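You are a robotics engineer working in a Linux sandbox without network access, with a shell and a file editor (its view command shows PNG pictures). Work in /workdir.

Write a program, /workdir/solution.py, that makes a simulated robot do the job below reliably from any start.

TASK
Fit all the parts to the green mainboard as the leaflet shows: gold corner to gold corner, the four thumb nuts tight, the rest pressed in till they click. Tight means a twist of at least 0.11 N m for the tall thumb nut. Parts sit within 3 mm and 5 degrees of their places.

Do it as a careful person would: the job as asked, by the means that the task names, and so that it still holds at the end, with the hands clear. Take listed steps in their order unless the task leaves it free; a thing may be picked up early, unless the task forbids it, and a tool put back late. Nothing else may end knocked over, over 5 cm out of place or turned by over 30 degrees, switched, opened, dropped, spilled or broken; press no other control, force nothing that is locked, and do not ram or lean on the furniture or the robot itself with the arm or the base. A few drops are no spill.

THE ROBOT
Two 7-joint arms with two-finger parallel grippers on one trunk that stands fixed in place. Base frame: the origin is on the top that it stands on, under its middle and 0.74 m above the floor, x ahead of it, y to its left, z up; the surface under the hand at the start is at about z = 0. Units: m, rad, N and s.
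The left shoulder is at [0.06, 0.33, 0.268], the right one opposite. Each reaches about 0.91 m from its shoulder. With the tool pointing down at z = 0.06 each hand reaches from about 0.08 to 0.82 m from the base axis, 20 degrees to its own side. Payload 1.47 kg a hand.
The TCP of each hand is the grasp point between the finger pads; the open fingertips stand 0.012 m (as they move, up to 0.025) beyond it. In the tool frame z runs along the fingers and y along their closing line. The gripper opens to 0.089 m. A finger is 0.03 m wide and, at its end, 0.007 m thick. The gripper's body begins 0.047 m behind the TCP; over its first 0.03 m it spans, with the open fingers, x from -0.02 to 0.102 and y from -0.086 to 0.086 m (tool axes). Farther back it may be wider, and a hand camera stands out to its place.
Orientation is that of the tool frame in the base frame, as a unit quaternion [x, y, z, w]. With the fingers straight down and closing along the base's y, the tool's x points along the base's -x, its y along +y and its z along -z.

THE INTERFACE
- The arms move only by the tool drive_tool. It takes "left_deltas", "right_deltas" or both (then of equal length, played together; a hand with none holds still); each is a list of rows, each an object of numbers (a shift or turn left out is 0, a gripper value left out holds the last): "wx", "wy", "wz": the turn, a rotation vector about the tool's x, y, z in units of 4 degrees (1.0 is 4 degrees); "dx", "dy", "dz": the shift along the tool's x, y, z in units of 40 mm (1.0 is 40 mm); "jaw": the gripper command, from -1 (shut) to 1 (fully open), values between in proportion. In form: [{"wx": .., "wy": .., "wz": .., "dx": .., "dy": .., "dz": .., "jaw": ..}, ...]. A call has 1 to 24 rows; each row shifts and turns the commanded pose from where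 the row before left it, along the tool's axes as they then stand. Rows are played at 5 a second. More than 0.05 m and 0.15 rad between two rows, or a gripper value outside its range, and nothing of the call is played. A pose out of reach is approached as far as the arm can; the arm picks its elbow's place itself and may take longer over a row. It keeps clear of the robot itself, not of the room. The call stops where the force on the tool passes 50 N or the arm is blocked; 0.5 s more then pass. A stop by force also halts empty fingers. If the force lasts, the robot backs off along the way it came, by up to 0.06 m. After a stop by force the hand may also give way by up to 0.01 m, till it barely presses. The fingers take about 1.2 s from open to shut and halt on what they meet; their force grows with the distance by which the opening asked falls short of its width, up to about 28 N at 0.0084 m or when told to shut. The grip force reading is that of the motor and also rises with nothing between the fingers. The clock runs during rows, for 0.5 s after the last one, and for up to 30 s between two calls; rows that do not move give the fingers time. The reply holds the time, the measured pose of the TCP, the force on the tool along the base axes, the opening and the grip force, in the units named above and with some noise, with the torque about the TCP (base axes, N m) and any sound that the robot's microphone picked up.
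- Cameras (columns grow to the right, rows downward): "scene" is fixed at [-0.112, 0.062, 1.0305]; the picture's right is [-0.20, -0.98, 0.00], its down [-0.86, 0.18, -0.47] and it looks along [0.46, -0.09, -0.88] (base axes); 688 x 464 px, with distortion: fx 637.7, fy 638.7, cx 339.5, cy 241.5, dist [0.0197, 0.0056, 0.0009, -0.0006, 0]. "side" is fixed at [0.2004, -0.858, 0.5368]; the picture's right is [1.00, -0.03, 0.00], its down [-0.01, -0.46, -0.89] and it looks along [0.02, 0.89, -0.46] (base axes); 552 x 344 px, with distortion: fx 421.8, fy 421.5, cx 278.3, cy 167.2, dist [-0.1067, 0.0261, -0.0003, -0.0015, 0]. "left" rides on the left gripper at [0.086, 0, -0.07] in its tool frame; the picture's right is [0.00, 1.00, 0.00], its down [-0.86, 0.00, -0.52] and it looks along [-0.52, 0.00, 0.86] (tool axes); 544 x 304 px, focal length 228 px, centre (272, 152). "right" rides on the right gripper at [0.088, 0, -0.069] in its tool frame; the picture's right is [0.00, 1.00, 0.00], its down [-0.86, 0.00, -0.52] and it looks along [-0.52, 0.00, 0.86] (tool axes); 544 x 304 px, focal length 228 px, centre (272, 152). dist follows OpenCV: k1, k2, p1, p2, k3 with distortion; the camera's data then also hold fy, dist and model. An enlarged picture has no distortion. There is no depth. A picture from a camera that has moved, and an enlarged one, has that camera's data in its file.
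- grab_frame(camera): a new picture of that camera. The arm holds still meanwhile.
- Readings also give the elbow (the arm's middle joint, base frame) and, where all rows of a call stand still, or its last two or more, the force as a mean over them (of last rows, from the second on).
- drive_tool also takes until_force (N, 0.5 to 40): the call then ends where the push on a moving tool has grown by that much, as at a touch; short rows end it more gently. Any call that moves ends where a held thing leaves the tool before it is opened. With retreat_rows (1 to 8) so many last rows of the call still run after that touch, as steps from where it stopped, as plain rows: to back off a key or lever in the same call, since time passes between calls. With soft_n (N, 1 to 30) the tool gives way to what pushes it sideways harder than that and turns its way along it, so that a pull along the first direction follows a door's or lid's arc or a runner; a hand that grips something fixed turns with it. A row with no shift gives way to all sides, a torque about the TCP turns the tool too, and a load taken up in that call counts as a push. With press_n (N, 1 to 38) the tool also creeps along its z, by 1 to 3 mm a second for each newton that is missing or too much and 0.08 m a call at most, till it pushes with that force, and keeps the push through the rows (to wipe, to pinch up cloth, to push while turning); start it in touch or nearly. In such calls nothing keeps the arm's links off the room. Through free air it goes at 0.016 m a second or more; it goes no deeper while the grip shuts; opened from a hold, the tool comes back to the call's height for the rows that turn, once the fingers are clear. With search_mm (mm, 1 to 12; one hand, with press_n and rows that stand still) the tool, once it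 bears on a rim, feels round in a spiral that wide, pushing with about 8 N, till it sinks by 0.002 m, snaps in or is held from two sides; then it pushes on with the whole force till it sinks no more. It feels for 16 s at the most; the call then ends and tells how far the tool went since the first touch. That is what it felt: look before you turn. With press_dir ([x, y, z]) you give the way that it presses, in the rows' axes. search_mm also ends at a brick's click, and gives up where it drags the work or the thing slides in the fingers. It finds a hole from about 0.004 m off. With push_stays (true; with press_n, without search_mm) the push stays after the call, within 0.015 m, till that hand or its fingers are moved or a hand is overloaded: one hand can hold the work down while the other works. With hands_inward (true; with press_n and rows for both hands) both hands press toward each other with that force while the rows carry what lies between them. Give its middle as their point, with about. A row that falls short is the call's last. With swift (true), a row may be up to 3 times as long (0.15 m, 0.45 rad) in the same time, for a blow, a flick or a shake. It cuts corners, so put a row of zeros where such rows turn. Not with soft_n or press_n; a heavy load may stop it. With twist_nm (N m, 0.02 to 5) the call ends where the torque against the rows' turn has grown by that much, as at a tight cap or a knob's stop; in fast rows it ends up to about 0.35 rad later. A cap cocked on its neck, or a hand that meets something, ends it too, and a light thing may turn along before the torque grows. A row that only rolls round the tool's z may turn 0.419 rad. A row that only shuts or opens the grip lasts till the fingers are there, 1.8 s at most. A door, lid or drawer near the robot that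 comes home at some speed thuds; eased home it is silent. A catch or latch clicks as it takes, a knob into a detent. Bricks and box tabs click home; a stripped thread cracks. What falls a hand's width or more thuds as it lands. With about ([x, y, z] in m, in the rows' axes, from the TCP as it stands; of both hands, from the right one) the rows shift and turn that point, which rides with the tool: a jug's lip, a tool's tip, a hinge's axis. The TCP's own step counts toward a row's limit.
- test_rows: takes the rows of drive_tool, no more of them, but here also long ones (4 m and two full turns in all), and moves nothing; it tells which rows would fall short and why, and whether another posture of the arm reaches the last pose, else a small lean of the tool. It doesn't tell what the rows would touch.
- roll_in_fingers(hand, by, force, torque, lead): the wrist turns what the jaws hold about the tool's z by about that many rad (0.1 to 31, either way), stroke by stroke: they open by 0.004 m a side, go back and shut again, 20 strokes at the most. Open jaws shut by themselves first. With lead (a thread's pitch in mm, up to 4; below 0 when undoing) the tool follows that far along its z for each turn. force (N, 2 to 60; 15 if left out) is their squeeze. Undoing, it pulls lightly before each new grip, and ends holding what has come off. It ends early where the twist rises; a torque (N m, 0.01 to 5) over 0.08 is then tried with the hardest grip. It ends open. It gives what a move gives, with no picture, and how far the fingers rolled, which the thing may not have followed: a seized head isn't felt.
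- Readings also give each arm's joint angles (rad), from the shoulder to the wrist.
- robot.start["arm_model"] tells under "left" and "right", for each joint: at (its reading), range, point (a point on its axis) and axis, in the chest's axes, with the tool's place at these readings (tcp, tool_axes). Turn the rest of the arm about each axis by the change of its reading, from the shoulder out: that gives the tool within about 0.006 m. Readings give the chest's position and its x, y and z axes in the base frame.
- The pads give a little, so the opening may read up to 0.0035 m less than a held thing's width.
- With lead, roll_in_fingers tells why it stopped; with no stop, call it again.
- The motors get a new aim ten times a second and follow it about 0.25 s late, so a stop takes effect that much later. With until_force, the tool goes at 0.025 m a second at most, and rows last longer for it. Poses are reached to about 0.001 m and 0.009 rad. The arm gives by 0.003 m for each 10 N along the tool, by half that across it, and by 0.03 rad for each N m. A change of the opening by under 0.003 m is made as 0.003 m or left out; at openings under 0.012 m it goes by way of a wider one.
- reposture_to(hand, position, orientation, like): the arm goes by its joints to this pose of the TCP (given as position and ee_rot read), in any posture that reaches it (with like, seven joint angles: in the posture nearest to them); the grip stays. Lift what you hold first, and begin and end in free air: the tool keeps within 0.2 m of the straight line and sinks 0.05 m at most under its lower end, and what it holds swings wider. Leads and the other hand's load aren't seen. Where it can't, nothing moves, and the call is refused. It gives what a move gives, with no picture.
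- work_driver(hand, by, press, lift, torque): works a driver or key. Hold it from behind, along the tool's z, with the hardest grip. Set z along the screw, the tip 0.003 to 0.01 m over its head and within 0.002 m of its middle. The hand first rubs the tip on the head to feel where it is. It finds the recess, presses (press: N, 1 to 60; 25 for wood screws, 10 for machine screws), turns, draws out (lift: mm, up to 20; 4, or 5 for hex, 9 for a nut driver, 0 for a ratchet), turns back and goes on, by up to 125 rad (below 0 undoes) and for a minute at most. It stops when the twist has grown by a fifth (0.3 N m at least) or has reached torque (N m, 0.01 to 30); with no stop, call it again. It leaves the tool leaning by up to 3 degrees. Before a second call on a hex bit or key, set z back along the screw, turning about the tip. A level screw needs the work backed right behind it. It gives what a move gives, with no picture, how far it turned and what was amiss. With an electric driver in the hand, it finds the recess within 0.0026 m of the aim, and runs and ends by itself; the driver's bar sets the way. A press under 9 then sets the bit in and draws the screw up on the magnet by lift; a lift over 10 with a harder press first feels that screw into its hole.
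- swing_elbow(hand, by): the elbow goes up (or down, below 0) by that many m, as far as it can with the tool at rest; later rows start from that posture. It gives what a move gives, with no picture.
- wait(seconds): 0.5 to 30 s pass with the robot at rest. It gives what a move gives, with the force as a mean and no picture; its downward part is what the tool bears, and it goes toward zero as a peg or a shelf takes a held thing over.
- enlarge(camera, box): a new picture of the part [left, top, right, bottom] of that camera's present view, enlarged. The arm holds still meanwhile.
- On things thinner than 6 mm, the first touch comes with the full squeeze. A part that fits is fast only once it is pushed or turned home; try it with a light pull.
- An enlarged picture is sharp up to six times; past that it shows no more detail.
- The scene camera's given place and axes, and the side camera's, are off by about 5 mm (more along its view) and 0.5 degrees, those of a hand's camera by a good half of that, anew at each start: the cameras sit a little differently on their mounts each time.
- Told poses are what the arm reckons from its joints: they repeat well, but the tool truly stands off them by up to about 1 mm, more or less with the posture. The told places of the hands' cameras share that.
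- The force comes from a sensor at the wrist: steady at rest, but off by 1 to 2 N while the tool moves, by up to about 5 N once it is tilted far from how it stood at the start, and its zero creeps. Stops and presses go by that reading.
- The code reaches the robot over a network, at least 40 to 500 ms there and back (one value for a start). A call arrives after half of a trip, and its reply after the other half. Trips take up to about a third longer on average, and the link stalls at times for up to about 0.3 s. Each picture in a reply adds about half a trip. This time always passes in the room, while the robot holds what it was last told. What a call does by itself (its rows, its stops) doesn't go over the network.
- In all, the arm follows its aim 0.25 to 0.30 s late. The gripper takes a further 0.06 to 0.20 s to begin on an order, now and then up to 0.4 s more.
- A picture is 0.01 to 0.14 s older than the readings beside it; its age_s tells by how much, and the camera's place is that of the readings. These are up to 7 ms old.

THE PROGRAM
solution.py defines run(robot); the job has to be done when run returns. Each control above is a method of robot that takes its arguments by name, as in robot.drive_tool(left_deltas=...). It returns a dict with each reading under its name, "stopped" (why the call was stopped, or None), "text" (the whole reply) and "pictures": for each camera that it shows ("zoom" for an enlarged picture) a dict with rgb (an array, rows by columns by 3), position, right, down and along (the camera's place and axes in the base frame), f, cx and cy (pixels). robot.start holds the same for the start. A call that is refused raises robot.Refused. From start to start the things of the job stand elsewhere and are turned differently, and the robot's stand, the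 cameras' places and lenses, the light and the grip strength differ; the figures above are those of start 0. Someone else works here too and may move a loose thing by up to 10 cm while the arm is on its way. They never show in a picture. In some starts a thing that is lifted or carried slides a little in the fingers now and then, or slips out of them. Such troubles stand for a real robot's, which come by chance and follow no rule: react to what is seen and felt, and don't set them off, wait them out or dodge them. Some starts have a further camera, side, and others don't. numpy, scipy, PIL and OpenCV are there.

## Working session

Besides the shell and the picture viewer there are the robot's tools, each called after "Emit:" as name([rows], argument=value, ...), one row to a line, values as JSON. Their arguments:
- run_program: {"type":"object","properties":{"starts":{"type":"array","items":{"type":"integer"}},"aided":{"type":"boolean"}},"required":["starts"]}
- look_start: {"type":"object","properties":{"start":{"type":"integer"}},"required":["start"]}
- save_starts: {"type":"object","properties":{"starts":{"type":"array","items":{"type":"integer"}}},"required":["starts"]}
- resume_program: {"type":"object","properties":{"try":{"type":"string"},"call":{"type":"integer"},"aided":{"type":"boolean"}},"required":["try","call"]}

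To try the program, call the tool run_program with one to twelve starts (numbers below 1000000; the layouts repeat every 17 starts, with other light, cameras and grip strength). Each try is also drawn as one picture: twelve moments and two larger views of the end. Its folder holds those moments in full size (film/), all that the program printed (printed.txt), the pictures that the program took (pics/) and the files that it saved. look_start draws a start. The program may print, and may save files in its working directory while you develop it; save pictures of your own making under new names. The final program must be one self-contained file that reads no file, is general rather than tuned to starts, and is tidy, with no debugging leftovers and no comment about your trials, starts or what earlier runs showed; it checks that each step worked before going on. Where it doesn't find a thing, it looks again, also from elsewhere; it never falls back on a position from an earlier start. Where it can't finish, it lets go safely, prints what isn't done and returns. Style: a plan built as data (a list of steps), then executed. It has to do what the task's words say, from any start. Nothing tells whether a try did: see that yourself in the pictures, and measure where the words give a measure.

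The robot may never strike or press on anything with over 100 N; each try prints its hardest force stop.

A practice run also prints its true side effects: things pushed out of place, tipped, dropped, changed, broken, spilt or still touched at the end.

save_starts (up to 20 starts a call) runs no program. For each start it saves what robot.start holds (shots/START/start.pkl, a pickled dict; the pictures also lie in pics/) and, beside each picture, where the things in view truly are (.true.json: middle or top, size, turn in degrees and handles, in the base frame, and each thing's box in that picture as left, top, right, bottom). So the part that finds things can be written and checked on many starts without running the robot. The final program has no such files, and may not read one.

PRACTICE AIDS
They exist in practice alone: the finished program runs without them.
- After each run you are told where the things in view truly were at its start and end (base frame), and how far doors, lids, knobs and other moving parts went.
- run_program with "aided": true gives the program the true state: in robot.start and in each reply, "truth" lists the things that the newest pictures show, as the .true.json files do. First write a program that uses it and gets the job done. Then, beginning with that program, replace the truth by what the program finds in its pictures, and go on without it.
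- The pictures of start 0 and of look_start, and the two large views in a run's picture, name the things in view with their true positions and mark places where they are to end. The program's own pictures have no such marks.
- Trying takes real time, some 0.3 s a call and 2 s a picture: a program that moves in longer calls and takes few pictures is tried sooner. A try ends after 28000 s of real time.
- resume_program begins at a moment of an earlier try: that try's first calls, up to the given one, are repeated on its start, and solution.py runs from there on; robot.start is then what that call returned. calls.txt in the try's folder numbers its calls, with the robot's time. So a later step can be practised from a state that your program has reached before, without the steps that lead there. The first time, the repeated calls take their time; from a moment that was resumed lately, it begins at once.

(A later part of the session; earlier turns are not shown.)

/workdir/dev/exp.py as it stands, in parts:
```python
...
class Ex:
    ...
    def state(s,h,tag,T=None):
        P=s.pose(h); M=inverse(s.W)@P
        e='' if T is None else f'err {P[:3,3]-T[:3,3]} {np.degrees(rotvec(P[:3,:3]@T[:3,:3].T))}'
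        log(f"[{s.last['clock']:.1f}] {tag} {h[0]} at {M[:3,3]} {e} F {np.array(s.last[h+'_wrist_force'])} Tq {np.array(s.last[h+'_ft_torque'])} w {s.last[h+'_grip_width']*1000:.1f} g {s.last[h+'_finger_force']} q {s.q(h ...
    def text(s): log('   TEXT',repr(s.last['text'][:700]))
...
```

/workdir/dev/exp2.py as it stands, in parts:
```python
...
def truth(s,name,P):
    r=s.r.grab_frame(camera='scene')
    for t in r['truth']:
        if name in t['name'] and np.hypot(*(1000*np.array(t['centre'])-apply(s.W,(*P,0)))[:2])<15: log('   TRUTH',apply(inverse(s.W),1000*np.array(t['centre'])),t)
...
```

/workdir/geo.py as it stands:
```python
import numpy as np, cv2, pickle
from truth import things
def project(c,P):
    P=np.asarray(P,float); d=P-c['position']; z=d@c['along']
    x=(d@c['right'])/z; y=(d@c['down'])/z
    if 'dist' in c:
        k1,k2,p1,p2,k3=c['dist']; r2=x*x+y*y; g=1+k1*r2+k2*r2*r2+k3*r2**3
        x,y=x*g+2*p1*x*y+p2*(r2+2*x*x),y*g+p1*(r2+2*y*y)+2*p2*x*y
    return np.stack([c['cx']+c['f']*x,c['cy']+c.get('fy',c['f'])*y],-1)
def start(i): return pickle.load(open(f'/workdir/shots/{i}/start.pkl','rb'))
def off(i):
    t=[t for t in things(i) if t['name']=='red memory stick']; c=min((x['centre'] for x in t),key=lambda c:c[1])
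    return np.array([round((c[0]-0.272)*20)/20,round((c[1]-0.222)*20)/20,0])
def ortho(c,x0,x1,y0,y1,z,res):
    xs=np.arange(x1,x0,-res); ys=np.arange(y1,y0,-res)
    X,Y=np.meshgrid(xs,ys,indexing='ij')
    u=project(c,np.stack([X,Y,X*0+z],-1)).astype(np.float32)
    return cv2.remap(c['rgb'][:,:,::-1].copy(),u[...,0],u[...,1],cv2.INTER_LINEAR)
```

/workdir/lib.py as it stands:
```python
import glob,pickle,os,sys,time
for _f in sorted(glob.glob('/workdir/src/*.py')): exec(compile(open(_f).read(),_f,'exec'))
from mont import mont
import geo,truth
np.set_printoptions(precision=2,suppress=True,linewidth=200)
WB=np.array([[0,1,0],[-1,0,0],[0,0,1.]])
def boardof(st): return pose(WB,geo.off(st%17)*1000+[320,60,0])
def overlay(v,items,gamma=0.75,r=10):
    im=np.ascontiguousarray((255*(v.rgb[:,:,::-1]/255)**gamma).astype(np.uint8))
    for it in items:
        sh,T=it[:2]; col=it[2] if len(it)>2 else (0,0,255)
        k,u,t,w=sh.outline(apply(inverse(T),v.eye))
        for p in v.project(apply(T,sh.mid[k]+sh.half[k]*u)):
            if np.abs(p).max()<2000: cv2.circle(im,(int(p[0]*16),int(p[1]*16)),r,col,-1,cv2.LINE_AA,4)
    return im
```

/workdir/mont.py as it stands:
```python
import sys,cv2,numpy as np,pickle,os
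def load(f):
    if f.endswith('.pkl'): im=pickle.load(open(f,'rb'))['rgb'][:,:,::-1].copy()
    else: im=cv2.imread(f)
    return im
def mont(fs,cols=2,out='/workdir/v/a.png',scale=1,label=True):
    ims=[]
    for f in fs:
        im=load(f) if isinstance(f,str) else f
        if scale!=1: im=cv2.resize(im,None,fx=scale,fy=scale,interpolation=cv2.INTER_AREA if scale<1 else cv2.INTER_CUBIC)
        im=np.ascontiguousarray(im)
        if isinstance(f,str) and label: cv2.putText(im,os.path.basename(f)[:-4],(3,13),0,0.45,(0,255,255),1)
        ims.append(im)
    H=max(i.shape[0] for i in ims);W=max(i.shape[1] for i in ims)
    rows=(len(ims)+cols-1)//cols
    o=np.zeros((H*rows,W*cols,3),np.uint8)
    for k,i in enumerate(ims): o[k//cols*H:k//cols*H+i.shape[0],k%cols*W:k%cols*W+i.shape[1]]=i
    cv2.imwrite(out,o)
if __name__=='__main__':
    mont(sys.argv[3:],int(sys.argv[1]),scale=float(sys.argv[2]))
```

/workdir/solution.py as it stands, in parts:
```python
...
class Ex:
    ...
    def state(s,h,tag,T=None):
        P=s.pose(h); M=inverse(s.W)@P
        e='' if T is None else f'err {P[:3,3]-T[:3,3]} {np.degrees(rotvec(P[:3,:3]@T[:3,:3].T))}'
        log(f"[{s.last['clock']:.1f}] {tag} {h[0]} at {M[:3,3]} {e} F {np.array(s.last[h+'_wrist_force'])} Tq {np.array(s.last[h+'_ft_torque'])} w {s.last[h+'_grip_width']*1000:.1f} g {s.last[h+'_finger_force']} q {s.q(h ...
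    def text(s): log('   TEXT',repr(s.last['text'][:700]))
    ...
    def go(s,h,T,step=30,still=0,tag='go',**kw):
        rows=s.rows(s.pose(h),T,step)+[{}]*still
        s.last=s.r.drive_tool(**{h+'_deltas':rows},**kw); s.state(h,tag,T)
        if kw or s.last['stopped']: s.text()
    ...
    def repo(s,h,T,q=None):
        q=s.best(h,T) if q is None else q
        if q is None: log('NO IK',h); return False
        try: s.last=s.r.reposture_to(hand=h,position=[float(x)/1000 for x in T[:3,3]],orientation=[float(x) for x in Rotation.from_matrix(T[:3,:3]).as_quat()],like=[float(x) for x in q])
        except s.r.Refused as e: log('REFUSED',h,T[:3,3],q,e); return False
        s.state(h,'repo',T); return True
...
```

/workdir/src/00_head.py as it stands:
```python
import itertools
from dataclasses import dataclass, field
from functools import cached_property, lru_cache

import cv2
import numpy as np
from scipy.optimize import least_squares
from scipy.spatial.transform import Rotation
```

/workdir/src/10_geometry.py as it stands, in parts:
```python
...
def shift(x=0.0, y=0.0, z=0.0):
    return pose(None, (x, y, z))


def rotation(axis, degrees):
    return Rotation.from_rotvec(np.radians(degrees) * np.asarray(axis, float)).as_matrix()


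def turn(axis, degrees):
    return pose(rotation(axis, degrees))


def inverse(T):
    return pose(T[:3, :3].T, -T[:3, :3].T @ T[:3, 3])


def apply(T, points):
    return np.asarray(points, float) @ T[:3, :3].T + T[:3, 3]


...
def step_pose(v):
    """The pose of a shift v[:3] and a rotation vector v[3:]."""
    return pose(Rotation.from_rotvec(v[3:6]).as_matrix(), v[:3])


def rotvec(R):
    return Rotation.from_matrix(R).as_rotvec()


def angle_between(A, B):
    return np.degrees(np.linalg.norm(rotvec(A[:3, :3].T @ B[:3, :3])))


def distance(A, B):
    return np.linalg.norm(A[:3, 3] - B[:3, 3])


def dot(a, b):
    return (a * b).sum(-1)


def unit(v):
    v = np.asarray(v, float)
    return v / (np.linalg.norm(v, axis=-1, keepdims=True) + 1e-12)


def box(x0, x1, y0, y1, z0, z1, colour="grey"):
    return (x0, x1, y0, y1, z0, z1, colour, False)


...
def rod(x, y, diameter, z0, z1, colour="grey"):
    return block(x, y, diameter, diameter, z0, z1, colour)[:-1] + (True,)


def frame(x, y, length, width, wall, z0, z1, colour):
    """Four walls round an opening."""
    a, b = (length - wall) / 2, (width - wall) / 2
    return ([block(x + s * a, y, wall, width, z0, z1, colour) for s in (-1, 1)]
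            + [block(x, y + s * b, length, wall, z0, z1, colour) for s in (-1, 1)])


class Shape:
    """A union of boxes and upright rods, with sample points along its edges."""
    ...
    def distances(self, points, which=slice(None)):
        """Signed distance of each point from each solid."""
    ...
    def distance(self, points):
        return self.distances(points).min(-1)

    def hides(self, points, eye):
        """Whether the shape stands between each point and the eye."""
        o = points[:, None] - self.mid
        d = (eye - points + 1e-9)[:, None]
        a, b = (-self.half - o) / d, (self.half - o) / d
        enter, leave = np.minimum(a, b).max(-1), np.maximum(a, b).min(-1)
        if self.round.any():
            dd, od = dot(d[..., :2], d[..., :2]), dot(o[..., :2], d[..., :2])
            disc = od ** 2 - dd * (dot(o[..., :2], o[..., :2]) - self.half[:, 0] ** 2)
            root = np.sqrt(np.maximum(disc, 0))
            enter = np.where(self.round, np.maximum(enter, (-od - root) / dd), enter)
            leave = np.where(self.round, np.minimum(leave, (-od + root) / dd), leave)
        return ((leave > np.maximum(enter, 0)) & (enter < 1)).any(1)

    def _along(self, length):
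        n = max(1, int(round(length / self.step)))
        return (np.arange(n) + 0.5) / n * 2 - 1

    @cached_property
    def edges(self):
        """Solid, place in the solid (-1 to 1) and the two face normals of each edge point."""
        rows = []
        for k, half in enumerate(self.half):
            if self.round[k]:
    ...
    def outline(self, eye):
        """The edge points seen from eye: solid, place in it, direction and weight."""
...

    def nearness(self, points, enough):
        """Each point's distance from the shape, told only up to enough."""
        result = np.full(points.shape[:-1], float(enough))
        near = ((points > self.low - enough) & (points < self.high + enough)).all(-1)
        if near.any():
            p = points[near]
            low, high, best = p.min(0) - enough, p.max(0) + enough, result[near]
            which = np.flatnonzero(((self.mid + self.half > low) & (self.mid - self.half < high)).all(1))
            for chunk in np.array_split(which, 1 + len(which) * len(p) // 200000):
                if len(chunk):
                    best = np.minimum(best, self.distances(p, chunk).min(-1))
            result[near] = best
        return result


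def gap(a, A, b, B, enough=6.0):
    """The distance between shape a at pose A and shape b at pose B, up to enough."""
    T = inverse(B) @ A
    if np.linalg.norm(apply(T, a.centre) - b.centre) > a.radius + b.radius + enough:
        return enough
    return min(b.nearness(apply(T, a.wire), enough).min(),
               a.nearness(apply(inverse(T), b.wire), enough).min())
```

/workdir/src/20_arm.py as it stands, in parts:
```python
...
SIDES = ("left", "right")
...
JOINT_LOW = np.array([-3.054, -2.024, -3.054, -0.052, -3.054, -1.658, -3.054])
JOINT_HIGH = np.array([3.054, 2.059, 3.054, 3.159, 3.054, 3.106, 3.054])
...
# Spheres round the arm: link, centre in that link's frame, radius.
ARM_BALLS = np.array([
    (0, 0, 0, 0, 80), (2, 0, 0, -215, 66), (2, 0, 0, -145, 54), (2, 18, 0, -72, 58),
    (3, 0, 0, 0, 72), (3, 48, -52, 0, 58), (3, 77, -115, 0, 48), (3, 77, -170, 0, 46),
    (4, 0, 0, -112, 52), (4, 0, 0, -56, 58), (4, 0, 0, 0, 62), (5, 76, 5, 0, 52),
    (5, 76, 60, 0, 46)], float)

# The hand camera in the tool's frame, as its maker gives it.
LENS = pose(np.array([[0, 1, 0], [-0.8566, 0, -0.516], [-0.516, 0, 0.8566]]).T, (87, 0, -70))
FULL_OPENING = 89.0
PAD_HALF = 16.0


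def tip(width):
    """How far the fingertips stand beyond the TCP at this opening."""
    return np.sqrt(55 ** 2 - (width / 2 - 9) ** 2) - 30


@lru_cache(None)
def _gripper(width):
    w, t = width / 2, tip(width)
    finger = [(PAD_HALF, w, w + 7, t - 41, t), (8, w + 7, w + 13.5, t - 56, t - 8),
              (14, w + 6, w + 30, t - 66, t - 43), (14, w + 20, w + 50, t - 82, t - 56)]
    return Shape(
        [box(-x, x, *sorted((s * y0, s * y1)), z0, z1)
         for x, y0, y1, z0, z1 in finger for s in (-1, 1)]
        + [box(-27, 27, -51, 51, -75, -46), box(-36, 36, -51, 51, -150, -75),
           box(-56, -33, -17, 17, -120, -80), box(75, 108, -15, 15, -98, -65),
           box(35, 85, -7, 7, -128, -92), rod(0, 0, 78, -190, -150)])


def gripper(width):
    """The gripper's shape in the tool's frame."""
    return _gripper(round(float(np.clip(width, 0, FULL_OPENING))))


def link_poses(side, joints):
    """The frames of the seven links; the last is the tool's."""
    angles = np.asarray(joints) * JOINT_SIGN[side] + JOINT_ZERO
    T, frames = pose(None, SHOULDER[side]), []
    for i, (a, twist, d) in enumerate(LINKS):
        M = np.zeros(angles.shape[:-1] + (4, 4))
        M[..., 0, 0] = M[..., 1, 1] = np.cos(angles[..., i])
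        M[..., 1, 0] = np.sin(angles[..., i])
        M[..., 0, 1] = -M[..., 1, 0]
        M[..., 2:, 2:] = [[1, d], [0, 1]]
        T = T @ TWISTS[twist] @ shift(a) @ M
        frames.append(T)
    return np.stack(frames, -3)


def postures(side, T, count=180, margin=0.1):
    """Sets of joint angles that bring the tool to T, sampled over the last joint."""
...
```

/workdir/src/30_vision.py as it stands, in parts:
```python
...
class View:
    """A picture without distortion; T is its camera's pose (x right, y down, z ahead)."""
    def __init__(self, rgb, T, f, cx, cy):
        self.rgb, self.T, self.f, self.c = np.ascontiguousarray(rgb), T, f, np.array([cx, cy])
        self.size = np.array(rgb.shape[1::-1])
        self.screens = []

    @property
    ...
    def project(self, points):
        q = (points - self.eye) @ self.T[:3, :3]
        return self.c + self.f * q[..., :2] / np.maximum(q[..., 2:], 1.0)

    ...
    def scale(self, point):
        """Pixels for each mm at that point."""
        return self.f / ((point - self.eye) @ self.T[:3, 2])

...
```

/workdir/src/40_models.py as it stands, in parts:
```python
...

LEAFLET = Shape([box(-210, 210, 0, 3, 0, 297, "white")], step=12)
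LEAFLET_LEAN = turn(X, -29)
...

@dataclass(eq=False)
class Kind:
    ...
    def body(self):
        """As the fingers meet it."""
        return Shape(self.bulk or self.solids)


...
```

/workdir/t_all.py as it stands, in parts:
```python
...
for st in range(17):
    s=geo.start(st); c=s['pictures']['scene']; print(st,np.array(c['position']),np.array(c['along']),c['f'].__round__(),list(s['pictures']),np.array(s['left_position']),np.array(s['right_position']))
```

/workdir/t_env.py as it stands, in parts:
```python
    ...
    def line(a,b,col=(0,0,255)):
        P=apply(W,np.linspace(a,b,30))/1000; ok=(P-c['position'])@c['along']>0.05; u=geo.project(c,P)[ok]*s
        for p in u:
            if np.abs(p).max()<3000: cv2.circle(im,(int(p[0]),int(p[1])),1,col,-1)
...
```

```bash
cd /workdir; cat > t_balls.py <<'E'
from lib import *
ims=[]
EX=[(1,0,0,65,50,(0,255,0)),(1,0,0,-65,50,(255,0,0)),(3,0,0,60,42,(0,255,0)),(3,0,0,-60,42,(255,0,0)),(5,0,0,50,38,(0,255,0)),(5,0,0,-50,38,(255,0,0))]
for st,cam in ((8,'scene'),(12,'scene'),(1,'scene'),(12,'side')):
    s=geo.start(st)
    c=s['pictures'][cam]; k=1.0 if cam=='scene' else 1.25; im=cv2.resize(np.ascontiguousarray(c['rgb'][:,:,::-1]),None,fx=k,fy=k)
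    for h in SIDES:
        F=link_poses(h,np.array(s[h+'_joint angles']))
        B=[(apply(F[int(b[0])],b[1:4]),b[4],(0,0,255)) for b in ARM_BALLS]+[(apply(F[b[0]],b[1:4]),b[4],b[5]) for b in EX]
        for p,r,col in B:
            u=geo.project(c,p/1000)*k; z=(p/1000-c['position'])@c['along']
            if np.abs(u).max()<1500: cv2.circle(im,(int(u[0]),int(u[1])),int(k*c['f']*r/1000/z),col,1)
    ims.append(im)
mont(ims,2)
E
python3 t_balls.py
```

```text
(no output)
```

View /workdir/v/a.png

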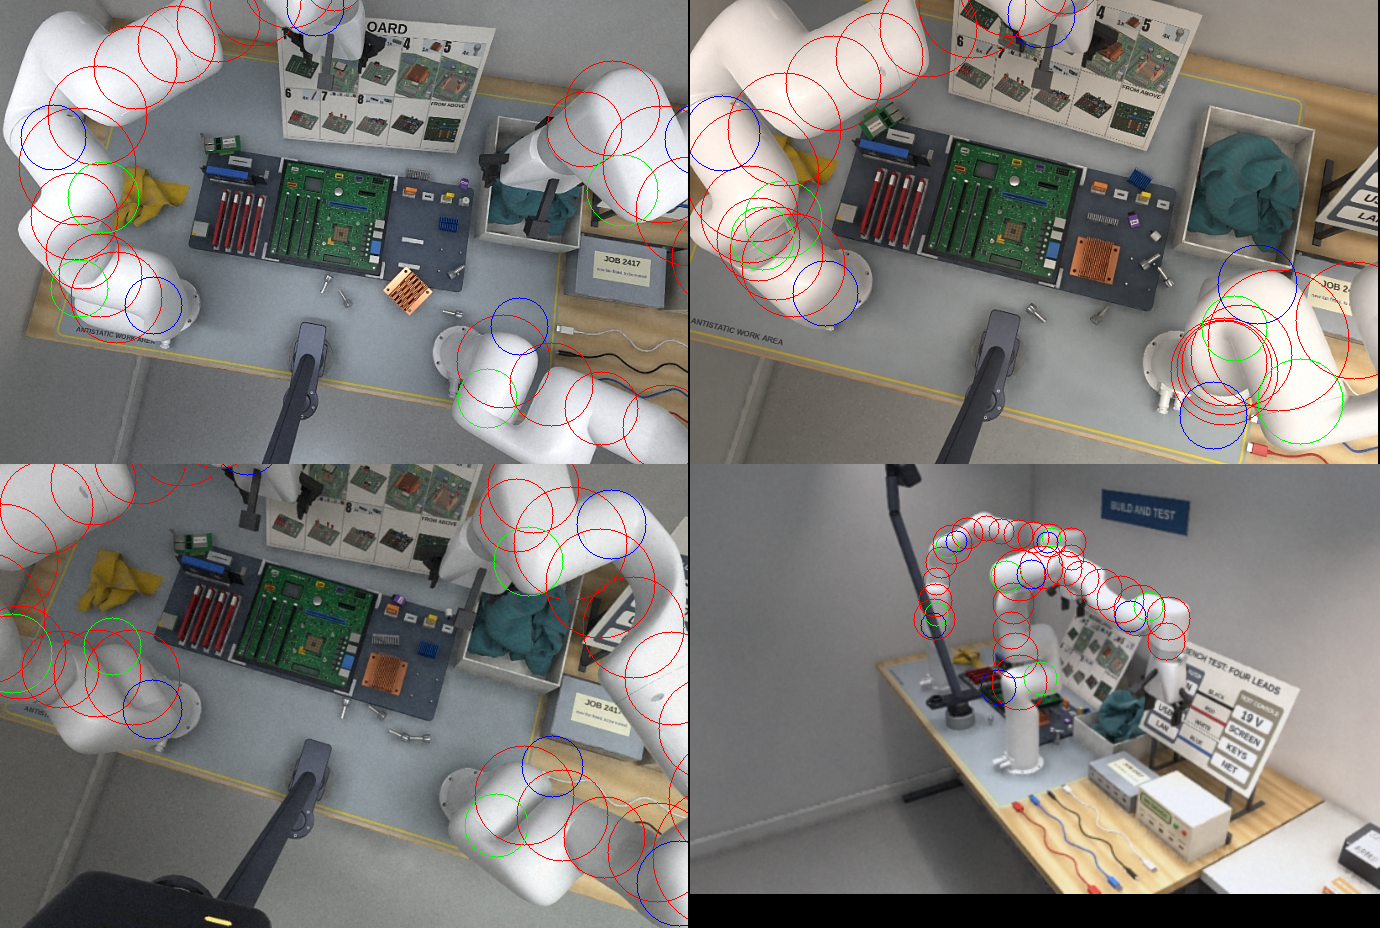

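```bash
cd /workdir; python3 - <<'E'
import re
s=open('src/10_geometry.py').read()
a=s.index('    def hides('); b=s.index('    def _along')
s=s[:a]+'''    def hides(self, points, eye):
        """Whether the shape stands between each point and the eye."""
        if not len(points):
            return np.zeros(0, bool)
        middle = points.mean(0)
        aside = np.linalg.norm(np.cross(self.mid - middle, unit(eye - middle)), axis=1)
        k = aside < np.linalg.norm(self.half, axis=1) + np.linalg.norm(points - middle, axis=1).max()
        half, is_round = self.half[k], self.round[k]
        o = points[:, None] - self.mid[k]
        d = (eye - points + 1e-9)[:, None]
        enter, leave = np.zeros(o.shape[:2]), np.ones(o.shape[:2])
        for i in range(3):
            a, b = (-half[:, i] - o[..., i]) / d[..., i], (half[:, i] - o[..., i]) / d[..., i]
            enter, leave = np.maximum(enter, np.minimum(a, b)), np.minimum(leave, np.maximum(a, b))
        if is_round.any():
            o, d = o[:, is_round, :2], d[..., :2]
            dd, od = dot(d, d), dot(o, d)
            root = np.sqrt(np.maximum(od ** 2 - dd * (dot(o, o) - half[is_round, 0] ** 2), 0))
            enter[:, is_round] = np.maximum(enter[:, is_round], (-od - root) / dd)
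            leave[:, is_round] = np.minimum(leave[:, is_round], (-od + root) / dd)
        return (leave > enter).any(1)

'''+s[b:]
a=s.index('    def nearness('); b=s.index('def gap(')
s=s[:a]+'''    def nearness(self, points, enough):
        """Each point's distance from the shape, told only up to enough."""
        result = np.array(np.broadcast_to(enough, points.shape[:-1]), float)
        near = (np.abs(points - self.centre) - (self.high - self.centre)).max(-1) < result
        if near.any():
            p, best = points[near], result[near]
            low, high = (p - best[:, None]).min(0), (p + best[:, None]).max(0)
            which = np.flatnonzero(((self.mid + self.half > low)
                                    & (self.mid - self.half < high)).all(1))
            for chunk in np.array_split(which, 1 + len(which) * len(p) // 100000):
                if len(chunk):
                    best = np.minimum(best, self.distances(p, chunk).min(-1))
            result[near] = best
        return result


'''+s[b:]
open('src/10_geometry.py','w').write(s)

s=open('src/20_arm.py').read()
a=s.index('ARM_BALLS ='); b=s.index('# The hand camera')
s=s[:a]+'''ARM_BALLS = np.array([
    (1, 0, 0, 0, 68), (1, 0, 0, 65, 58), (1, 0, -75, 50, 60), (2, 0, 0, -145, 60),
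    (2, 18, 0, -72, 62), (3, 0, 0, 45, 58), (3, 0, 0, -55, 58), (3, 35, -55, -60, 60),
    (3, 70, -120, -40, 58), (3, 77, -170, 0, 50), (4, 0, 0, -112, 56), (4, 0, 0, -56, 66),
    (5, 0, 0, 38, 50), (5, 0, 0, -38, 50), (5, 76, 5, 0, 54), (5, 76, 60, 0, 46)], float)
UPPER_ARM, WRIST = slice(0, 5), slice(12, None)

# The robot's standing parts: the post with its head, and the two columns.
TRUNK = Shape(
    [rod(0, 0, 100, 0, 40), box(-40, 88, -26, 26, 55, 115), box(-160, 25, -25, 25, 40, 700),
     box(-200, 60, -110, 110, 680, 1000)]
    + [rod(60, y, diameter, 0, top) for y in (-330, 330) for diameter, top in ((128, 14), (106, 190))])

'''+s[b:]
a=s.index('@lru_cache(None)\ndef _gripper'); b=s.index('def link_poses')
s=s[:a]+'''@lru_cache(None)
def _fingers(width):
    w, t = width / 2, tip(width)
    finger = [(PAD_HALF, w, w + 7, t - 41, t), (8, w + 7, w + 13.5, t - 56, t - 8),
              (14, w + 6, w + 30, t - 66, t - 43), (14, w + 20, w + 50, t - 82, t - 56)]
    return Shape([box(-x, x, *sorted((s * y0, s * y1)), z0, z1)
                  for x, y0, y1, z0, z1 in finger for s in (-1, 1)])


@lru_cache(None)
def _gripper(width):
    return Shape(_fingers(width).solids + [
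        box(-27, 27, -51, 51, -75, -46), box(-36, 36, -51, 51, -150, -75),
        box(-56, -33, -17, 17, -120, -80), box(75, 108, -15, 15, -98, -65),
        box(35, 85, -7, 7, -128, -92), rod(0, 0, 78, -190, -150)])


def fingers(width):
    """The shape of the two fingers in the tool's frame."""
    return _fingers(round(float(np.clip(width, 0, FULL_OPENING)) * 2) / 2)


def gripper(width):
    """The whole gripper's shape in the tool's frame."""
    return _gripper(round(float(np.clip(width, 0, FULL_OPENING)) * 2) / 2)


'''+s[b:]
s+='''

def strain(joints):
    """How awkward each posture is: near a limit, twisted, stretched or with the wrist straight."""
    room = np.minimum(joints - JOINT_LOW, JOINT_HIGH - joints)
    q = np.moveaxis(joints, -1, 0)
    return (4 * (np.maximum(0.55 - room, 0) ** 2).sum(-1) + 0.25 * q[2] ** 2 + 0.06 * q[4] ** 2
            + 0.02 * q[6] ** 2 + 2.5 * np.clip(0.45 - q[5], 0, 1) + 1.5 * np.maximum(0.9 - q[3], 0)
            + 0.5 * np.maximum(q[1] - 0.5, 0) + np.maximum(np.abs(q[0]) - 1.9, 0))
'''
open('src/20_arm.py','w').write(s)

s=open('src/40_models.py').read()
a=s.index('LEAFLET = Shape'); b=s.index('@dataclass(eq=False)')
s=s[:a]+'''# The room that the things beside the mat take up: a box of rags, a glove and another job.
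NEIGHBOURS = Shape(
    [box(342, 540, 3, 272, 0, 97), box(365, 515, 30, 245, 0, 140), box(-500, -338, -90, 70, 0, 45),
     box(540, 1200, 20, 350, 0, 400), box(520, 1200, -300, 20, 0, 130)])

LEAFLET = Shape([box(-210, 210, 0, 3, 0, 297, "white")], step=12)
LEAFLET_LEAN = turn(X, -29)


'''+s[b:]
open('src/40_models.py','w').write(s)
E
cat > src/50_hands.py <<'E'
# ---------------------------------------------------------------------------
# What is known of the bench, and moving the hands over it
# ---------------------------------------------------------------------------

CLEARANCE = 14.0
WALL = 700.0
JOINT_WEIGHTS = np.array([1.0, 1.0, 0.7, 0.7, 0.35, 0.35, 0.2])


class Setback(Exception):
    """Something did not go as planned, and the step has to be taken up afresh."""


@dataclass(eq=False)
class Part:
    kind: Kind
    pose: np.ndarray
    step: Step = None

    @property
    def centre(self):
        return apply(self.pose, self.kind.shape.centre)


class Bench:
    """The robot's last readings, and the things that have been seen on the bench."""

    def __init__(self, robot):
        self.robot, self.reply = robot, robot.start
        self.board = None
        self.fixtures = [(TRUNK, np.eye(4))]
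        self.parts = []
        self.hands = [Hand(self, side) for side in SIDES]
        self.rng = np.random.default_rng(0)

    def call(self, control, **arguments):
        try:
            reply = getattr(self.robot, control)(**arguments)
        except self.robot.Refused as refusal:
            raise Setback(f"the robot refused {control}: {refusal}") from None
        self.reply = {**self.reply, **reply}
        for hand in self.hands:
            if hand.held:
                hand.held.pose = hand.pose @ hand.hold
        return reply

    def things(self, but=()):
        return self.fixtures + [(p.kind.body, p.pose) for p in self.parts if p not in but]

    def gap(self, shape, T, but=(), enough=6.0):
        """The distance of a posed shape from the bench and all on it, up to enough."""
        return min(apply(T, shape.wire)[:, 2].min(), enough,
                   *(gap(shape, T, *thing, enough) for thing in self.things(but)))

    def nearness(self, points, enough, but=()):
        """Each point's distance from the bench and all on it, up to enough."""
        result = np.minimum(np.minimum(points[..., 2], WALL - points[..., 0]), enough)
        flat = points.reshape(-1, 3)
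        low, high = flat.min(0) - np.max(enough), flat.max(0) + np.max(enough)
        for shape, T in self.things(but):
            centre = apply(T, shape.centre)
            if np.linalg.norm(centre - np.clip(centre, low, high)) < shape.radius:
                result = np.minimum(result, shape.nearness(apply(inverse(T), points), enough))
        return result


def apart(centres, radii, other_centres, other_radii):
    """For each set of spheres, its least distance from the other spheres."""
    squares = (dot(centres, centres)[..., None] + dot(other_centres, other_centres)[..., None, :]
               - 2 * centres @ other_centres.swapaxes(-1, -2))
    return (np.sqrt(np.abs(squares)) - radii[:, None] - other_radii).min((-1, -2))


class Hand:
    """One arm with its gripper and camera. Its aim is the pose that it was last told."""

    def __init__(self, bench, side):
        self.bench, self.side = bench, side
        self.bias = np.zeros(3)
        self.camera_error = np.eye(4)
        self.held, self.hold, self.span = None, None, 0.0
        self.aim = self.pose

    def reading(self, name):
        return np.array(self.bench.reply[f"{self.side}_{name}"], float)

    @property
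    def other(self):
        return self.bench.hands[1 - SIDES.index(self.side)]

    @property
    def pose(self):
        return pose(Rotation.from_quat(self.reading("ee_rot")).as_matrix(),
                    1000 * self.reading("position") + self.bias)

    @property
    def joints(self):
        return self.reading("joint angles")

    @property
    def width(self):
        return 1000 * float(self.reading("grip_width"))

    def balls(self, joints, with_tool=True):
        """Centres and radii of spheres round the arm, its gripper and what that holds."""
        frames = link_poses(self.side, joints)
        links = frames[..., ARM_BALLS[:, 0].astype(int), :3, :]
        centres = (links[..., :3] @ ARM_BALLS[:, 1:4, None])[..., 0] + links[..., 3]
        if not with_tool:
            return centres, ARM_BALLS[:, 4]
        rows = gripper(self.width).balls
        if self.held:
            load = self.held.kind.body.balls
            rows = np.vstack([rows, np.c_[apply(self.hold, load[:, :3]), load[:, 3]]])
        tool = rows[:, :3] @ frames[..., 6, :3, :3].swapaxes(-1, -2) + frames[..., 6, None, :3, 3]
        return np.concatenate([centres, tool], -2), np.r_[ARM_BALLS[:, 4], rows[:, 3]]

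    def clearance(self, joints, with_tool=True, partner=None):
        """How much room each posture leaves; partner is the other arm's spheres."""
        centres, radii = self.balls(joints, with_tool)
        free = slice(UPPER_ARM.stop - 2, None)
        room = self.bench.nearness(centres[:, free], radii[free] + 2 * CLEARANCE, [self.held])
        room = np.minimum((room - radii[free]).min(1), apart(
            centres[:, WRIST], radii[WRIST], centres[:, UPPER_ARM], radii[UPPER_ARM]))
        return np.minimum(room, apart(centres, radii, *(partner or self.other.balls(self.other.joints))))

    def posture(self, T, near=None, with_tool=True, partner=None, room=CLEARANCE / 2):
        """The best free posture that puts the tool at T, and its cost; None if there is none."""
        q = postures(self.side, shift(*-self.bias) @ T, 90, 0.15)
        start = self.joints if near is None else near
        cost = strain(q) + (0.04 if near is None else 6.0) * (((q - start) * JOINT_WEIGHTS) ** 2).sum(1)
        best = np.argsort(cost)[:30:2]
        if not len(best):
            return None
        free = self.clearance(q[best], with_tool, partner)
        cost = np.where(free > room, cost[best] + np.maximum(1.5 * CLEARANCE - free, 0) / 40, np.inf)
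        return (q[best[cost.argmin()]], cost.min()) if cost.min() < 8 else None

    def route(self, goal):
        """Postures that lead clear of everything from the present one to the goal."""
        start = self.joints
        ends = link_poses(self.side, np.array([start, goal]))[:, 6]
        slack = self.clearance(np.array([start, goal])) - 1

        def passable(a, b):
            way = np.linspace(a, b, 4 + int(45 * np.abs((b - a) * JOINT_WEIGHTS).sum()))
            tool = link_poses(self.side, way)[:, 6]
            gone = np.linalg.norm(tool[:, None, :3, 3] - ends[:, :3, 3], axis=-1)
            return (self.clearance(way) > np.minimum(CLEARANCE, (slack + 0.12 * gone).min(1))).all()

        if passable(start, goal):
            return [goal]
        nodes = [start, goal]
        for q, T in ((start, ends[0]), (goal, ends[1])):
            for move in ((0, 0, 40), (0, 0, 100), (0, 0, 200), -70 * T[:3, 2], (-80, 0, 60)):
                found = self.posture(shift(*move) @ T, near=q)
                nodes += [found[0]] if found else []
        blends = self.bench.rng.random((120, 1)) * (goal - start) + start + self.bench.rng.normal(
            (0, -0.3, 0, 0, 0, 0, 0), 0.35, (120, 7))
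        blends = blends[((blends > JOINT_LOW + 0.1) & (blends < JOINT_HIGH - 0.1)).all(1)]
        nodes = np.vstack([nodes, blends[self.clearance(blends) > CLEARANCE][:24] if len(blends) else blends])
        lengths = np.linalg.norm((nodes[:, None] - nodes) * JOINT_WEIGHTS, axis=-1) + 0.3
        lengths[0, 1] = lengths[1, 0] = 0
        checked = set()
        for _ in range(120):
            before = dijkstra(lengths, indices=1, return_predecessors=True)[1]
            path = [0]
            while before[path[-1]] >= 0:
                path.append(before[path[-1]])
            if len(path) == 1:
                break
            for edge in zip(path, path[1:]):
                if edge not in checked and not passable(*nodes[list(edge)]):
                    lengths[edge] = lengths[edge[::-1]] = 0
                    break
                checked.add(edge)
            else:
                return list(nodes[path[1:]])
        raise Setback(f"no free way for the {self.side} arm")

    def swing(self, goal, T=None):
        """Go straight by the joints, in stretches that keep the tool near its line."""
        way = np.linspace(self.joints, goal, 15)
        tool = link_poses(self.side, way)[:, 6]
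        p = tool[:, :3, 3]
        if (np.linalg.norm(p - np.linspace(p[0], p[-1], 15), axis=1).max() > 110
                or p[:, 2].min() < min(p[0, 2], p[-1, 2]) - 25
                or np.abs((goal - way[0])[:6]).max() > 1.7):
            self.swing(way[7])
            return self.swing(goal, T)
        told = tool[-1] if T is None else shift(*-self.bias) @ T
        reply = self.bench.call(
            "reposture_to", hand=self.side, position=(told[:3, 3] / 1000).tolist(),
            orientation=Rotation.from_matrix(told[:3, :3]).as_quat().tolist(), like=goal.tolist())
        self.settle(reply, shift(*self.bias) @ told)
        if reply["stopped"]:
            raise Setback(f"the {self.side} arm was stopped: {reply['stopped']}")

    def travel(self, T, joints):
        """Go through free air to the pose T, in the given posture."""
        *via, last = self.route(joints)
        for q in via:
            self.swing(q)
        self.swing(last, T)

    def settle(self, reply, aim):
        """Note where a move has left the hand, and whether it still has its load."""
        self.aim = self.pose if reply["stopped"] else aim
        log(self, reply, aim)  # DEV
        if self.held and ("left the tool" in (reply["stopped"] or "") or self.width < 0.5 * self.span):
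            name, self.held = self.held.kind.name, None
            raise Setback(f"the {name} slipped out of the fingers")

    def slide(self, T, step=12.0, rest=2, **options):
        """Move the tool along a straight line to T."""
        twist = rotvec(self.aim[:3, :3].T @ T[:3, :3])
        way = T[:3, 3] - self.aim[:3, 3]
        count = max(min(np.linalg.norm(way) / step, 24 - rest), np.linalg.norm(twist) / 0.05, 1)
        count = min(int(np.ceil(count)), 24 - rest)
        rows, R = [], self.aim[:3, :3]
        for _ in range(count):
            values = np.r_[R.T @ way / 40, np.degrees(twist) / 4] / count
            rows.append(dict(zip(("dx", "dy", "dz", "wx", "wy", "wz"), values.tolist())))
            R = R @ Rotation.from_rotvec(twist / count).as_matrix()
        reply = self.bench.call("drive_tool", **{f"{self.side}_deltas": rows + [{}] * rest}, **options)
        self.settle(reply, T)
        return reply

    def set_opening(self, width):
        jaw = float(np.clip(2 * width / FULL_OPENING - 1, -1, 1))
        self.settle(self.bench.call("drive_tool", **{f"{self.side}_deltas": [{"jaw": jaw}]}), self.aim)

    def stand_by(self, partner=None):
        """Take the arm out of the way, to its own side."""
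        s = 1 if self.side == "left" else -1
        for x, y, z, yaw in ((300, 400, 400, 0), (190, 560, 420, 50), (90, 600, 430, 80)):
            T = shift(x, s * y, z) @ turn(Z, 180 + s * yaw) @ turn(X, 180)
            found = self.posture(T, partner=partner, room=2 * CLEARANCE - 1)
            if found:
                return None if distance(self.pose, T) < 20 else self.travel(T, found[0])
        raise Setback(f"no place for the {self.side} arm to wait")
E
sed -i 's/^from scipy.spatial.transform import Rotation/from scipy.sparse.csgraph import dijkstra\nfrom scipy.spatial.transform import Rotation/' src/00_head.py
cat > dev/devlog.py <<'E'
import pickle,time,os,traceback
np.set_printoptions(precision=2,suppress=True,linewidth=220)
_LOG=[None]; _B=[None]; _N=[0]
def say(*a):
    if _LOG[0] is None: _LOG[0]=open(os.environ.get('LOGF','log.txt'),'w')
    c=_B[0].reply.get('clock',0) if _B[0] else 0
    print(f'[{c:.0f}|{time.process_time():.0f}]',*a,file=_LOG[0]); _LOG[0].flush()
def bf(T):
    B=_B[0].board if _B[0] and _B[0].board is not None else np.eye(4)
    M=inverse(B)@T; return f'{M[:3,3].round(1)} r{np.degrees(rotvec(M[:3,:3])).round(1)}'
def log(hand,reply,aim):
    _B[0]=hand.bench; P=hand.pose
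    extra=[l for l in reply['text'].split('\n') if l and not l.startswith(('clock','left_','right_','chest','left joints','right joints','stopped'))]
    st=(reply['stopped'] or '').replace('the force on the tool changed by as much as was asked','TOUCH').split(';')[0]
    B=hand.bench.board if hand.bench.board is not None else np.eye(4)
    say('   .',hand.side[0],apply(inverse(B),P[:3,3]).round(1),'e',(B[:3,:3].T@(P[:3,3]-aim[:3,3])).round(1),f'{angle_between(P,aim):.1f}','F',hand.reading('wrist_force'),f'w{hand.width:.1f}','q',hand.joints.round(1),st,'|'.join(extra))
def keep(tag,obj):
    _N[0]+=1; pickle.dump(obj,open(f'{_N[0]:03d}_{tag}.pkl','wb'))
E
cat > build.py <<'E'
"""build.py [final] [extra dev files...]"""
import sys,glob,re
args=sys.argv[1:]; final='final' in args
parts=[open(f).read() for f in sorted(glob.glob('/workdir/src/*.py'))]
if final:
    s='\n\n'.join(parts); s=''.join(l for l in s.splitlines(True) if not l.rstrip().endswith('# DEV'))
else:
    s='\n\n'.join(parts[:2]+[open('/workdir/dev/devlog.py').read()]+parts[2:]+[open(f).read() for f in args])
open('/workdir/solution.py','w').write(s); compile(s,'solution.py','exec'); print(len(s.splitlines()),'lines')
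E
cat > lib.py <<'E'
import glob,pickle,os,sys,time
os.environ.setdefault('LOGF','/workdir/v/log.txt')
_fs=sorted(glob.glob('/workdir/src/*.py'))
for _f in _fs[:2]+['/workdir/dev/devlog.py']+_fs[2:]: exec(compile(open(_f).read(),_f,'exec'))
from mont import mont
import geo,truth
WB=np.array([[0,1,0],[-1,0,0],[0,0,1.]])
def boardof(st): return pose(WB,geo.off(st%17)*1000+[320,60,0])
def overlay(v,items,gamma=0.75,r=10):
    im=np.ascontiguousarray((255*(v.rgb[:,:,::-1]/255)**gamma).astype(np.uint8))
    for it in items:
        sh,T=it[:2]; col=it[2] if len(it)>2 else (0,0,255)
        k,u,t,w=sh.outline(apply(inverse(T),v.eye))
        for p in v.project(apply(T,sh.mid[k]+sh.half[k]*u)):
            if np.abs(p).max()<2000: cv2.circle(im,(int(p[0]*16),int(p[1]*16)),r,col,-1,cv2.LINE_AA,4)
    return im
E
python3 -c "from lib import *; print(len(gripper(20).balls), len(NEIGHBOURS.wire), len(TRUNK.wire))"
```

```text
33 1119 1244
```

```bash
cd /workdir; cat > src/60_looking.py <<'E'
# ---------------------------------------------------------------------------
# Taking pictures
# ---------------------------------------------------------------------------

def camera_view(picture, error=np.eye(4), bias=(0, 0, 0)):
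    R = Rotation.from_matrix(np.stack([picture[k] for k in ("right", "down", "along")], 1))
    T = pose(R.as_matrix(), 1000 * np.array(picture["position"]) + bias)
    return View(picture["rgb"], T @ error, picture["f"], picture["cx"], picture["cy"])


def screens(bench, but=()):
    """All that can stand in the way of a camera."""
    return bench.things(but) + [(gripper(hand.width), hand.pose) for hand in bench.hands]


def photograph(bench, hand, point=None, size=None):
    """An enlarged picture that is size high at the point, by a hand's camera or from above."""
    name = hand.side if hand else "scene"
    error, bias = (hand.camera_error, hand.bias) if hand else (bench.camera_error, np.zeros(3))
    whole = camera_view(bench.robot.start["pictures"][name], error)
    if hand:
        whole.T = hand.pose @ LENS @ error
    corner, extent = np.zeros(2), whole.size.astype(float)
    if point is not None:
        extent *= np.clip(size * whole.scale(point) / extent[1], 1 / 6, 1)
        corner = np.clip(whole.project(point) - extent / 2, 0, whole.size - extent)
    bounds = np.floor(10 * np.r_[corner, corner + extent]) / 10
    reply = bench.call("enlarge", camera=name, box=bounds.tolist())
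    view = camera_view(reply["pictures"]["zoom"], error, bias)
    view.screens = [(gripper(h.width) if h is not hand else fingers(h.width), h.pose)
                    for h in bench.hands]
    view.tool = hand.pose if hand else None
    return view


def look(hand, target, size, earlier=(), slant=25, but=()):
    """Move the hand's camera to where it sees the target points best, and take a picture.

    The line of sight is to lean by about slant degrees and to differ from the earlier views'.
    """
    bench, point = hand.bench, target.mean(0)
    reach = max(175.0, 1.6 * size)
    off_axis = 34 - np.degrees(np.arctan(size / 2 / reach))
    sight = np.array([-np.sin(np.radians(off_axis)), 0, np.cos(np.radians(off_axis))])
    in_tool = LENS[:3, 3] + reach * sight
    near = [(shape, inverse(T)) for shape, T
            in bench.things(but) + [(gripper(hand.other.width), hand.other.pose)]
            if np.linalg.norm(apply(T, shape.centre) - point) < shape.radius + reach]
    options = []
    for azimuth, lean in itertools.product(range(0, 360, 30), (12, 25, 40, 55, 70)):
        R = rotation(Z, azimuth + bench.rng.uniform(-5, 5)) @ rotation(Y, lean - off_axis) @ rotation(X, 180)
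        overlap = max([R @ sight @ unit(point - view.eye) for view in earlier], default=0)
        options.append((abs(lean - slant) / 25 + max(55 - np.degrees(np.arccos(overlap)), 0) / 9,
                        pose(R, point - R @ in_tool)))
    best = (np.inf, None, None)
    for cost, T in sorted(options, key=lambda option: option[0]):
        found = cost + 0.1 < best[0] and hand.posture(T, room=CLEARANCE)
        if found and cost + found[1] < best[0]:
            eye = apply(T, LENS[:3, 3])
            lifted = target + 2 * unit(eye - target)
            hidden = np.any([shape.hides(apply(back, lifted), apply(back, eye)) for shape, back in near], 0)
            best = min(best, (cost + found[1] + 7 * hidden.mean(), T, found[0]), key=lambda b: b[0])
    if best[1] is None:
        raise Setback(f"the {hand.side} camera cannot get a view")
    hand.travel(*best[1:])
    return photograph(bench, hand, point, size)
E
python3 - <<'E'
s=open('/workdir/src/50_hands.py').read()
s=s.replace("        self.board = None\n","        self.board = None\n        self.camera_error = np.eye(4)\n")
open('/workdir/src/50_hands.py','w').write(s)
s=open('/workdir/src/30_vision.py').read()
s=s.replace("        self.screens = []\n","        self.screens, self.tool = [], None\n")
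open('/workdir/src/30_vision.py','w').write(s)
E
cat > dev/cap1.py <<'E'
def dump(tag,v,**k): keep(tag,dict(rgb=v.rgb,T=v.T,f=v.f,c=v.c,tool=v.tool,hands=[(h.width,h.pose) for h in _B[0].hands],**k))
def run(robot):
    b=Bench(robot); _B[0]=b
    c=min((t['centre'] for t in robot.start['truth'] if t['name']=='red memory stick'),key=lambda c:c[1])
    B=b.board=pose(np.array([[0,1,0],[-1,0,0],[0,0,1.]]),[320+round((c[0]-0.272)*20)*50,60+round((c[1]-0.222)*20)*50,0])
    dump('first',photograph(b,None),B=B,truth=b.reply['truth'])
    for h in b.hands: h.slide(shift(0,0,max(0,400-h.pose[2,3]))@h.aim,step=30,rest=0)
    b.fixtures+=[(BOARD,B),(MAT,B),(NEIGHBOURS,B),(Shape([box(-320,320,130,400,0,90),box(-320,320,180,400,0,180),box(-320,320,230,400,0,270),box(-330,330,-120,120,0,60)]),B)]
    for h in b.hands: h.stand_by()
    dump('whole',photograph(b,None),B=B,truth=b.reply['truth'])
    for x in (-260,0,260):
        for y in (-100,100): dump('tile',photograph(b,None,apply(B,(x,y,10)),260))
    for h in b.hands:
        vs=[]
        for size,slant,at in ((250,15,(0,0)),(130,40,(30,-20)),(130,25,(0,50)),(130,40,(30,-20)),(130,25,(0,0))):
            try:
                vs.append(look(h,apply(B,[(*at,45)])-[0,0,0],size,vs,slant)); dump('cal_'+h.side,vs[-1])
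            except Setback as e: say('SETBACK',e); print(e)
        h.stand_by()
    print('clock',b.reply['clock'],'cpu',time.process_time())
E
cat > fake.py <<'E'
"""kinematic stand-in for the robot, for dry runs"""
from lib import *
class Fake:
    class Refused(Exception): pass
    def __init__(s,st):
        s.start=dict(geo.start(st)); s.start['truth']=truth.things(st); s.q={h:np.array(s.start[h+'_joint angles']) for h in SIDES}; s.w={h:88.7 for h in SIDES}; s.t=0; s.n=0
    def rep(s,**k):
        r=dict(stopped=None,text='',clock=s.t,truth=s.start['truth'],pictures={}); s.n+=1
        for h in SIDES:
            T=link_poses(h,s.q[h])[6]; r.update({h+'_position':T[:3,3]/1000,h+'_ee_rot':Rotation.from_matrix(T[:3,:3]).as_quat(),h+'_joint angles':s.q[h],h+'_grip_width':s.w[h]/1000,h+'_wrist_force':[0,0,0]})
        r.update(k); return r
    def reposture_to(s,hand,position,orientation,like):
        s.t+=1.2+np.abs(s.q[hand]-like).max()*1.5; s.q[hand]=np.array(like); return s.rep()
    def drive_tool(s,**k):
        for h in SIDES:
            if h+'_deltas' in k:
                T=link_poses(h,s.q[h])[6]
                for r in k[h+'_deltas']:
                    T=T@step_pose(np.array([r.get(n,0) for n in ('dx','dy','dz','wx','wy','wz')])*[40,40,40,*np.radians([4,4,4])]); s.t+=.2
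                    if 'jaw' in r: s.w[h]=(r['jaw']+1)*44.5
                q=postures(h,T,720,0.02); s.q[h]=q[((q-s.q[h])**2).sum(1).argmin()]
        return s.rep()
    def enlarge(s,camera,box): return s.rep(pictures={'zoom':s.start['pictures'][camera]})
E
python3 - <<'E'
import os; os.chdir('/workdir')
exec(open('fake.py').read()); exec(open('dev/cap1.py').read())
def keep(*a): pass
for st in (0,1,2,10,12,14):
    t=time.time(); f=Fake(st); run(f); print(st,f.n,time.time()-t)
E
tail -22 v/log.txt
```

```text
Traceback (most recent call last):
  File "<stdin>", line 5, in <module>
  File "<string>", line 3, in run
NameError: name '_B' is not defined. Did you mean: 'WB'?
tail: cannot open 'v/log.txt' for reading: No such file or directory
```

```bash
cd /workdir; sed -i 's/_B\[/BB[/g; s/_B=/BB=/; s/_LOG/LOGS/g; s/_N\b/NN/g' dev/devlog.py dev/cap1.py; sed -i 's/^from lib import \*/exec(open("\/workdir\/lib.py").read())/' fake.py; cat > t_dry.py <<'E'
exec(open('fake.py').read()); exec(open('dev/cap1.py').read())
def keep(*a): pass
for st in (0,1,2,10,12,14):
    t=time.time(); f=Fake(st); run(f); print(st,f.n,time.time()-t)
E
python3 t_dry.py; tail -22 v/log.txt
```

```text
clock 44.927737788502725 cpu 2.560546802
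0 35 1.8627688884735107
clock 41.17889814064997 cpu 4.389783058
1 37 1.844527006149292
clock 43.7746315125132 cpu 6.294475061
2 37 1.9098632335662842
clock 49.535451890938276 cpu 8.201747865
10 35 1.9140918254852295
clock 51.72560385890926 cpu 10.118306022
12 38 1.9316933155059814
clock 42.49263528089091 cpu 11.9328323
14 37 1.829552412033081
[45|10]    . r [  0.7  -8.3 176.9] e [ 0.  0. -0.] 0.0 F [0. 0. 0.] w88.7 q [ 1.1  0.  -0.1  2.2  0.1  1.1  0.9]  
[49|10]    . r [253.1   8.7 443.3] e [0. 0. 0.] 0.0 F [0. 0. 0.] w88.7 q [ 1.2 -0.7 -0.2  2.  -0.3  1.8 -0.5]  
[52|10]    . r [620. -80. 420.] e [-0.  0.  0.] 0.0 F [0. 0. 0.] w88.7 q [ 1.2 -1.5 -0.4  1.9 -0.8  2.6 -1.8]  
[1|10]    . l [-29.3  61.3 400. ] e [ 0.1 -0.  -0.1] 0.1 F [0. 0. 0.] w88.7 q [ 0.9 -0.2 -0.2  1.8 -0.   1.6 -2.5]  
[1|10]    . r [333.1 111.8 400. ] e [0.4 0.  0.2] 0.0 F [0. 0. 0.] w88.7 q [ 1.6 -0.7 -0.9  1.8 -0.5  1.8 -2.4]  
[3|10]    . l [-189.4  -55.2  484.7] e [0. 0. 0.] 0.0 F [0. 0. 0.] w88.7 q [ 1.3 -0.9 -0.3  1.9 -0.4  2.  -2.2]  
[5|10]    . l [-340.  -20.  400.] e [0. 0. 0.] 0.0 F [0. 0. 0.] w88.7 q [ 1.8 -1.5 -0.4  2.  -0.7  2.5 -2. ]  
[8|10]    . r [460. -20. 400.] e [-0.  0.  0.] 0.0 F [0. 0. 0.] w88.7 q [ 1.9 -1.5 -0.4  2.  -0.7  2.5 -1.9]  
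[12|10]    . l [  1.8   1.2 359.4] e [ 0. -0.  0.] 0.0 F [0. 0. 0.] w88.7 q [ 1.1 -0.4 -0.3  2.1 -0.1  1.4 -0.1]  
[14|10]    . l [ 56.  -18.  174.6] e [-0.  0. -0.] 0.0 F [0. 0. 0.] w88.7 q [ 1.3  0.1 -0.3  2.  -0.1  1.4 -0.4]  
[16|11]    . l [ 23.   62.3 174.6] e [ 0. -0. -0.] 0.0 F [0. 0. 0.] w88.7 q [ 0.7  0.3  0.1  1.9 -0.1  1.4 -0.2]  
[18|11]    . l [ 56.  -21.5 174.6] e [-0.  0. -0.] 0.0 F [0. 0. 0.] w88.7 q [ 1.2  0.1 -0.1  2.  -0.2  1.3 -0.5]  
[20|11]    . l [ 58.7   0.7 163.4] e [ 0.  0. -0.] 0.0 F [0. 0. 0.] w88.7 q [ 1.2  0.4 -0.1  1.8 -0.3  1.6 -0.4]  
[22|11]    . l [-105.4  -49.   452.4] e [0. 0. 0.] 0.0 F [0. 0. 0.] w88.7 q [ 1.5 -0.5 -0.3  1.9 -0.5  2.  -1.2]  
[25|11]    . l [-340.  -20.  400.] e [0. 0. 0.] 0.0 F [0. 0. 0.] w88.7 q [ 1.8 -1.5 -0.4  2.  -0.7  2.5 -2. ]  
[28|11]    . r [241.3 -78.5 498.3] e [0. 0. 0.] 0.0 F [0. 0. 0.] w88.7 q [ 1.5 -0.8 -0.2  1.9 -0.4  1.9 -0.8]  
[31|11]    . r [ -1.2   1.8 359.4] e [-0.  0.  0.] 0.0 F [0. 0. 0.] w88.7 q [ 1.  -0.1 -0.   1.8 -0.   1.4  0.4]  
[33|11]    . r [  8.   -5.9 174.6] e [-0.  0. -0.] 0.0 F [0. 0. 0.] w88.7 q [ 1.1  0.3 -0.1  1.7  0.   1.5 -0. ]  
[34|12]    . r [  7.3  46.  176.9] e [ 0.  0. -0.] 0.0 F [0. 0. 0.] w88.7 q [ 1.   0.2 -0.1  1.9 -0.   1.2 -0.2]  
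[36|12]    . r [  7.3  -7.1 174.6] e [-0. -0. -0.] 0.0 F [0. 0. 0.] w88.7 q [ 0.9  0.3  0.1  1.7 -0.   1.5 -0. ]  
[38|12]    . r [  7.2  -4.3 176.9] e [-0. -0. -0.] 0.0 F [0. 0. 0.] w88.7 q [ 0.9  0.1  0.1  2.  -0.   1.1 -0. ]  
[42|12]    . r [460. -20. 400.] e [-0.  0.  0.] 0.0 F [0. 0. 0.] w88.7 q [ 1.2 -1.1 -0.6  2.1 -0.6  2.1 -2.5]  
```

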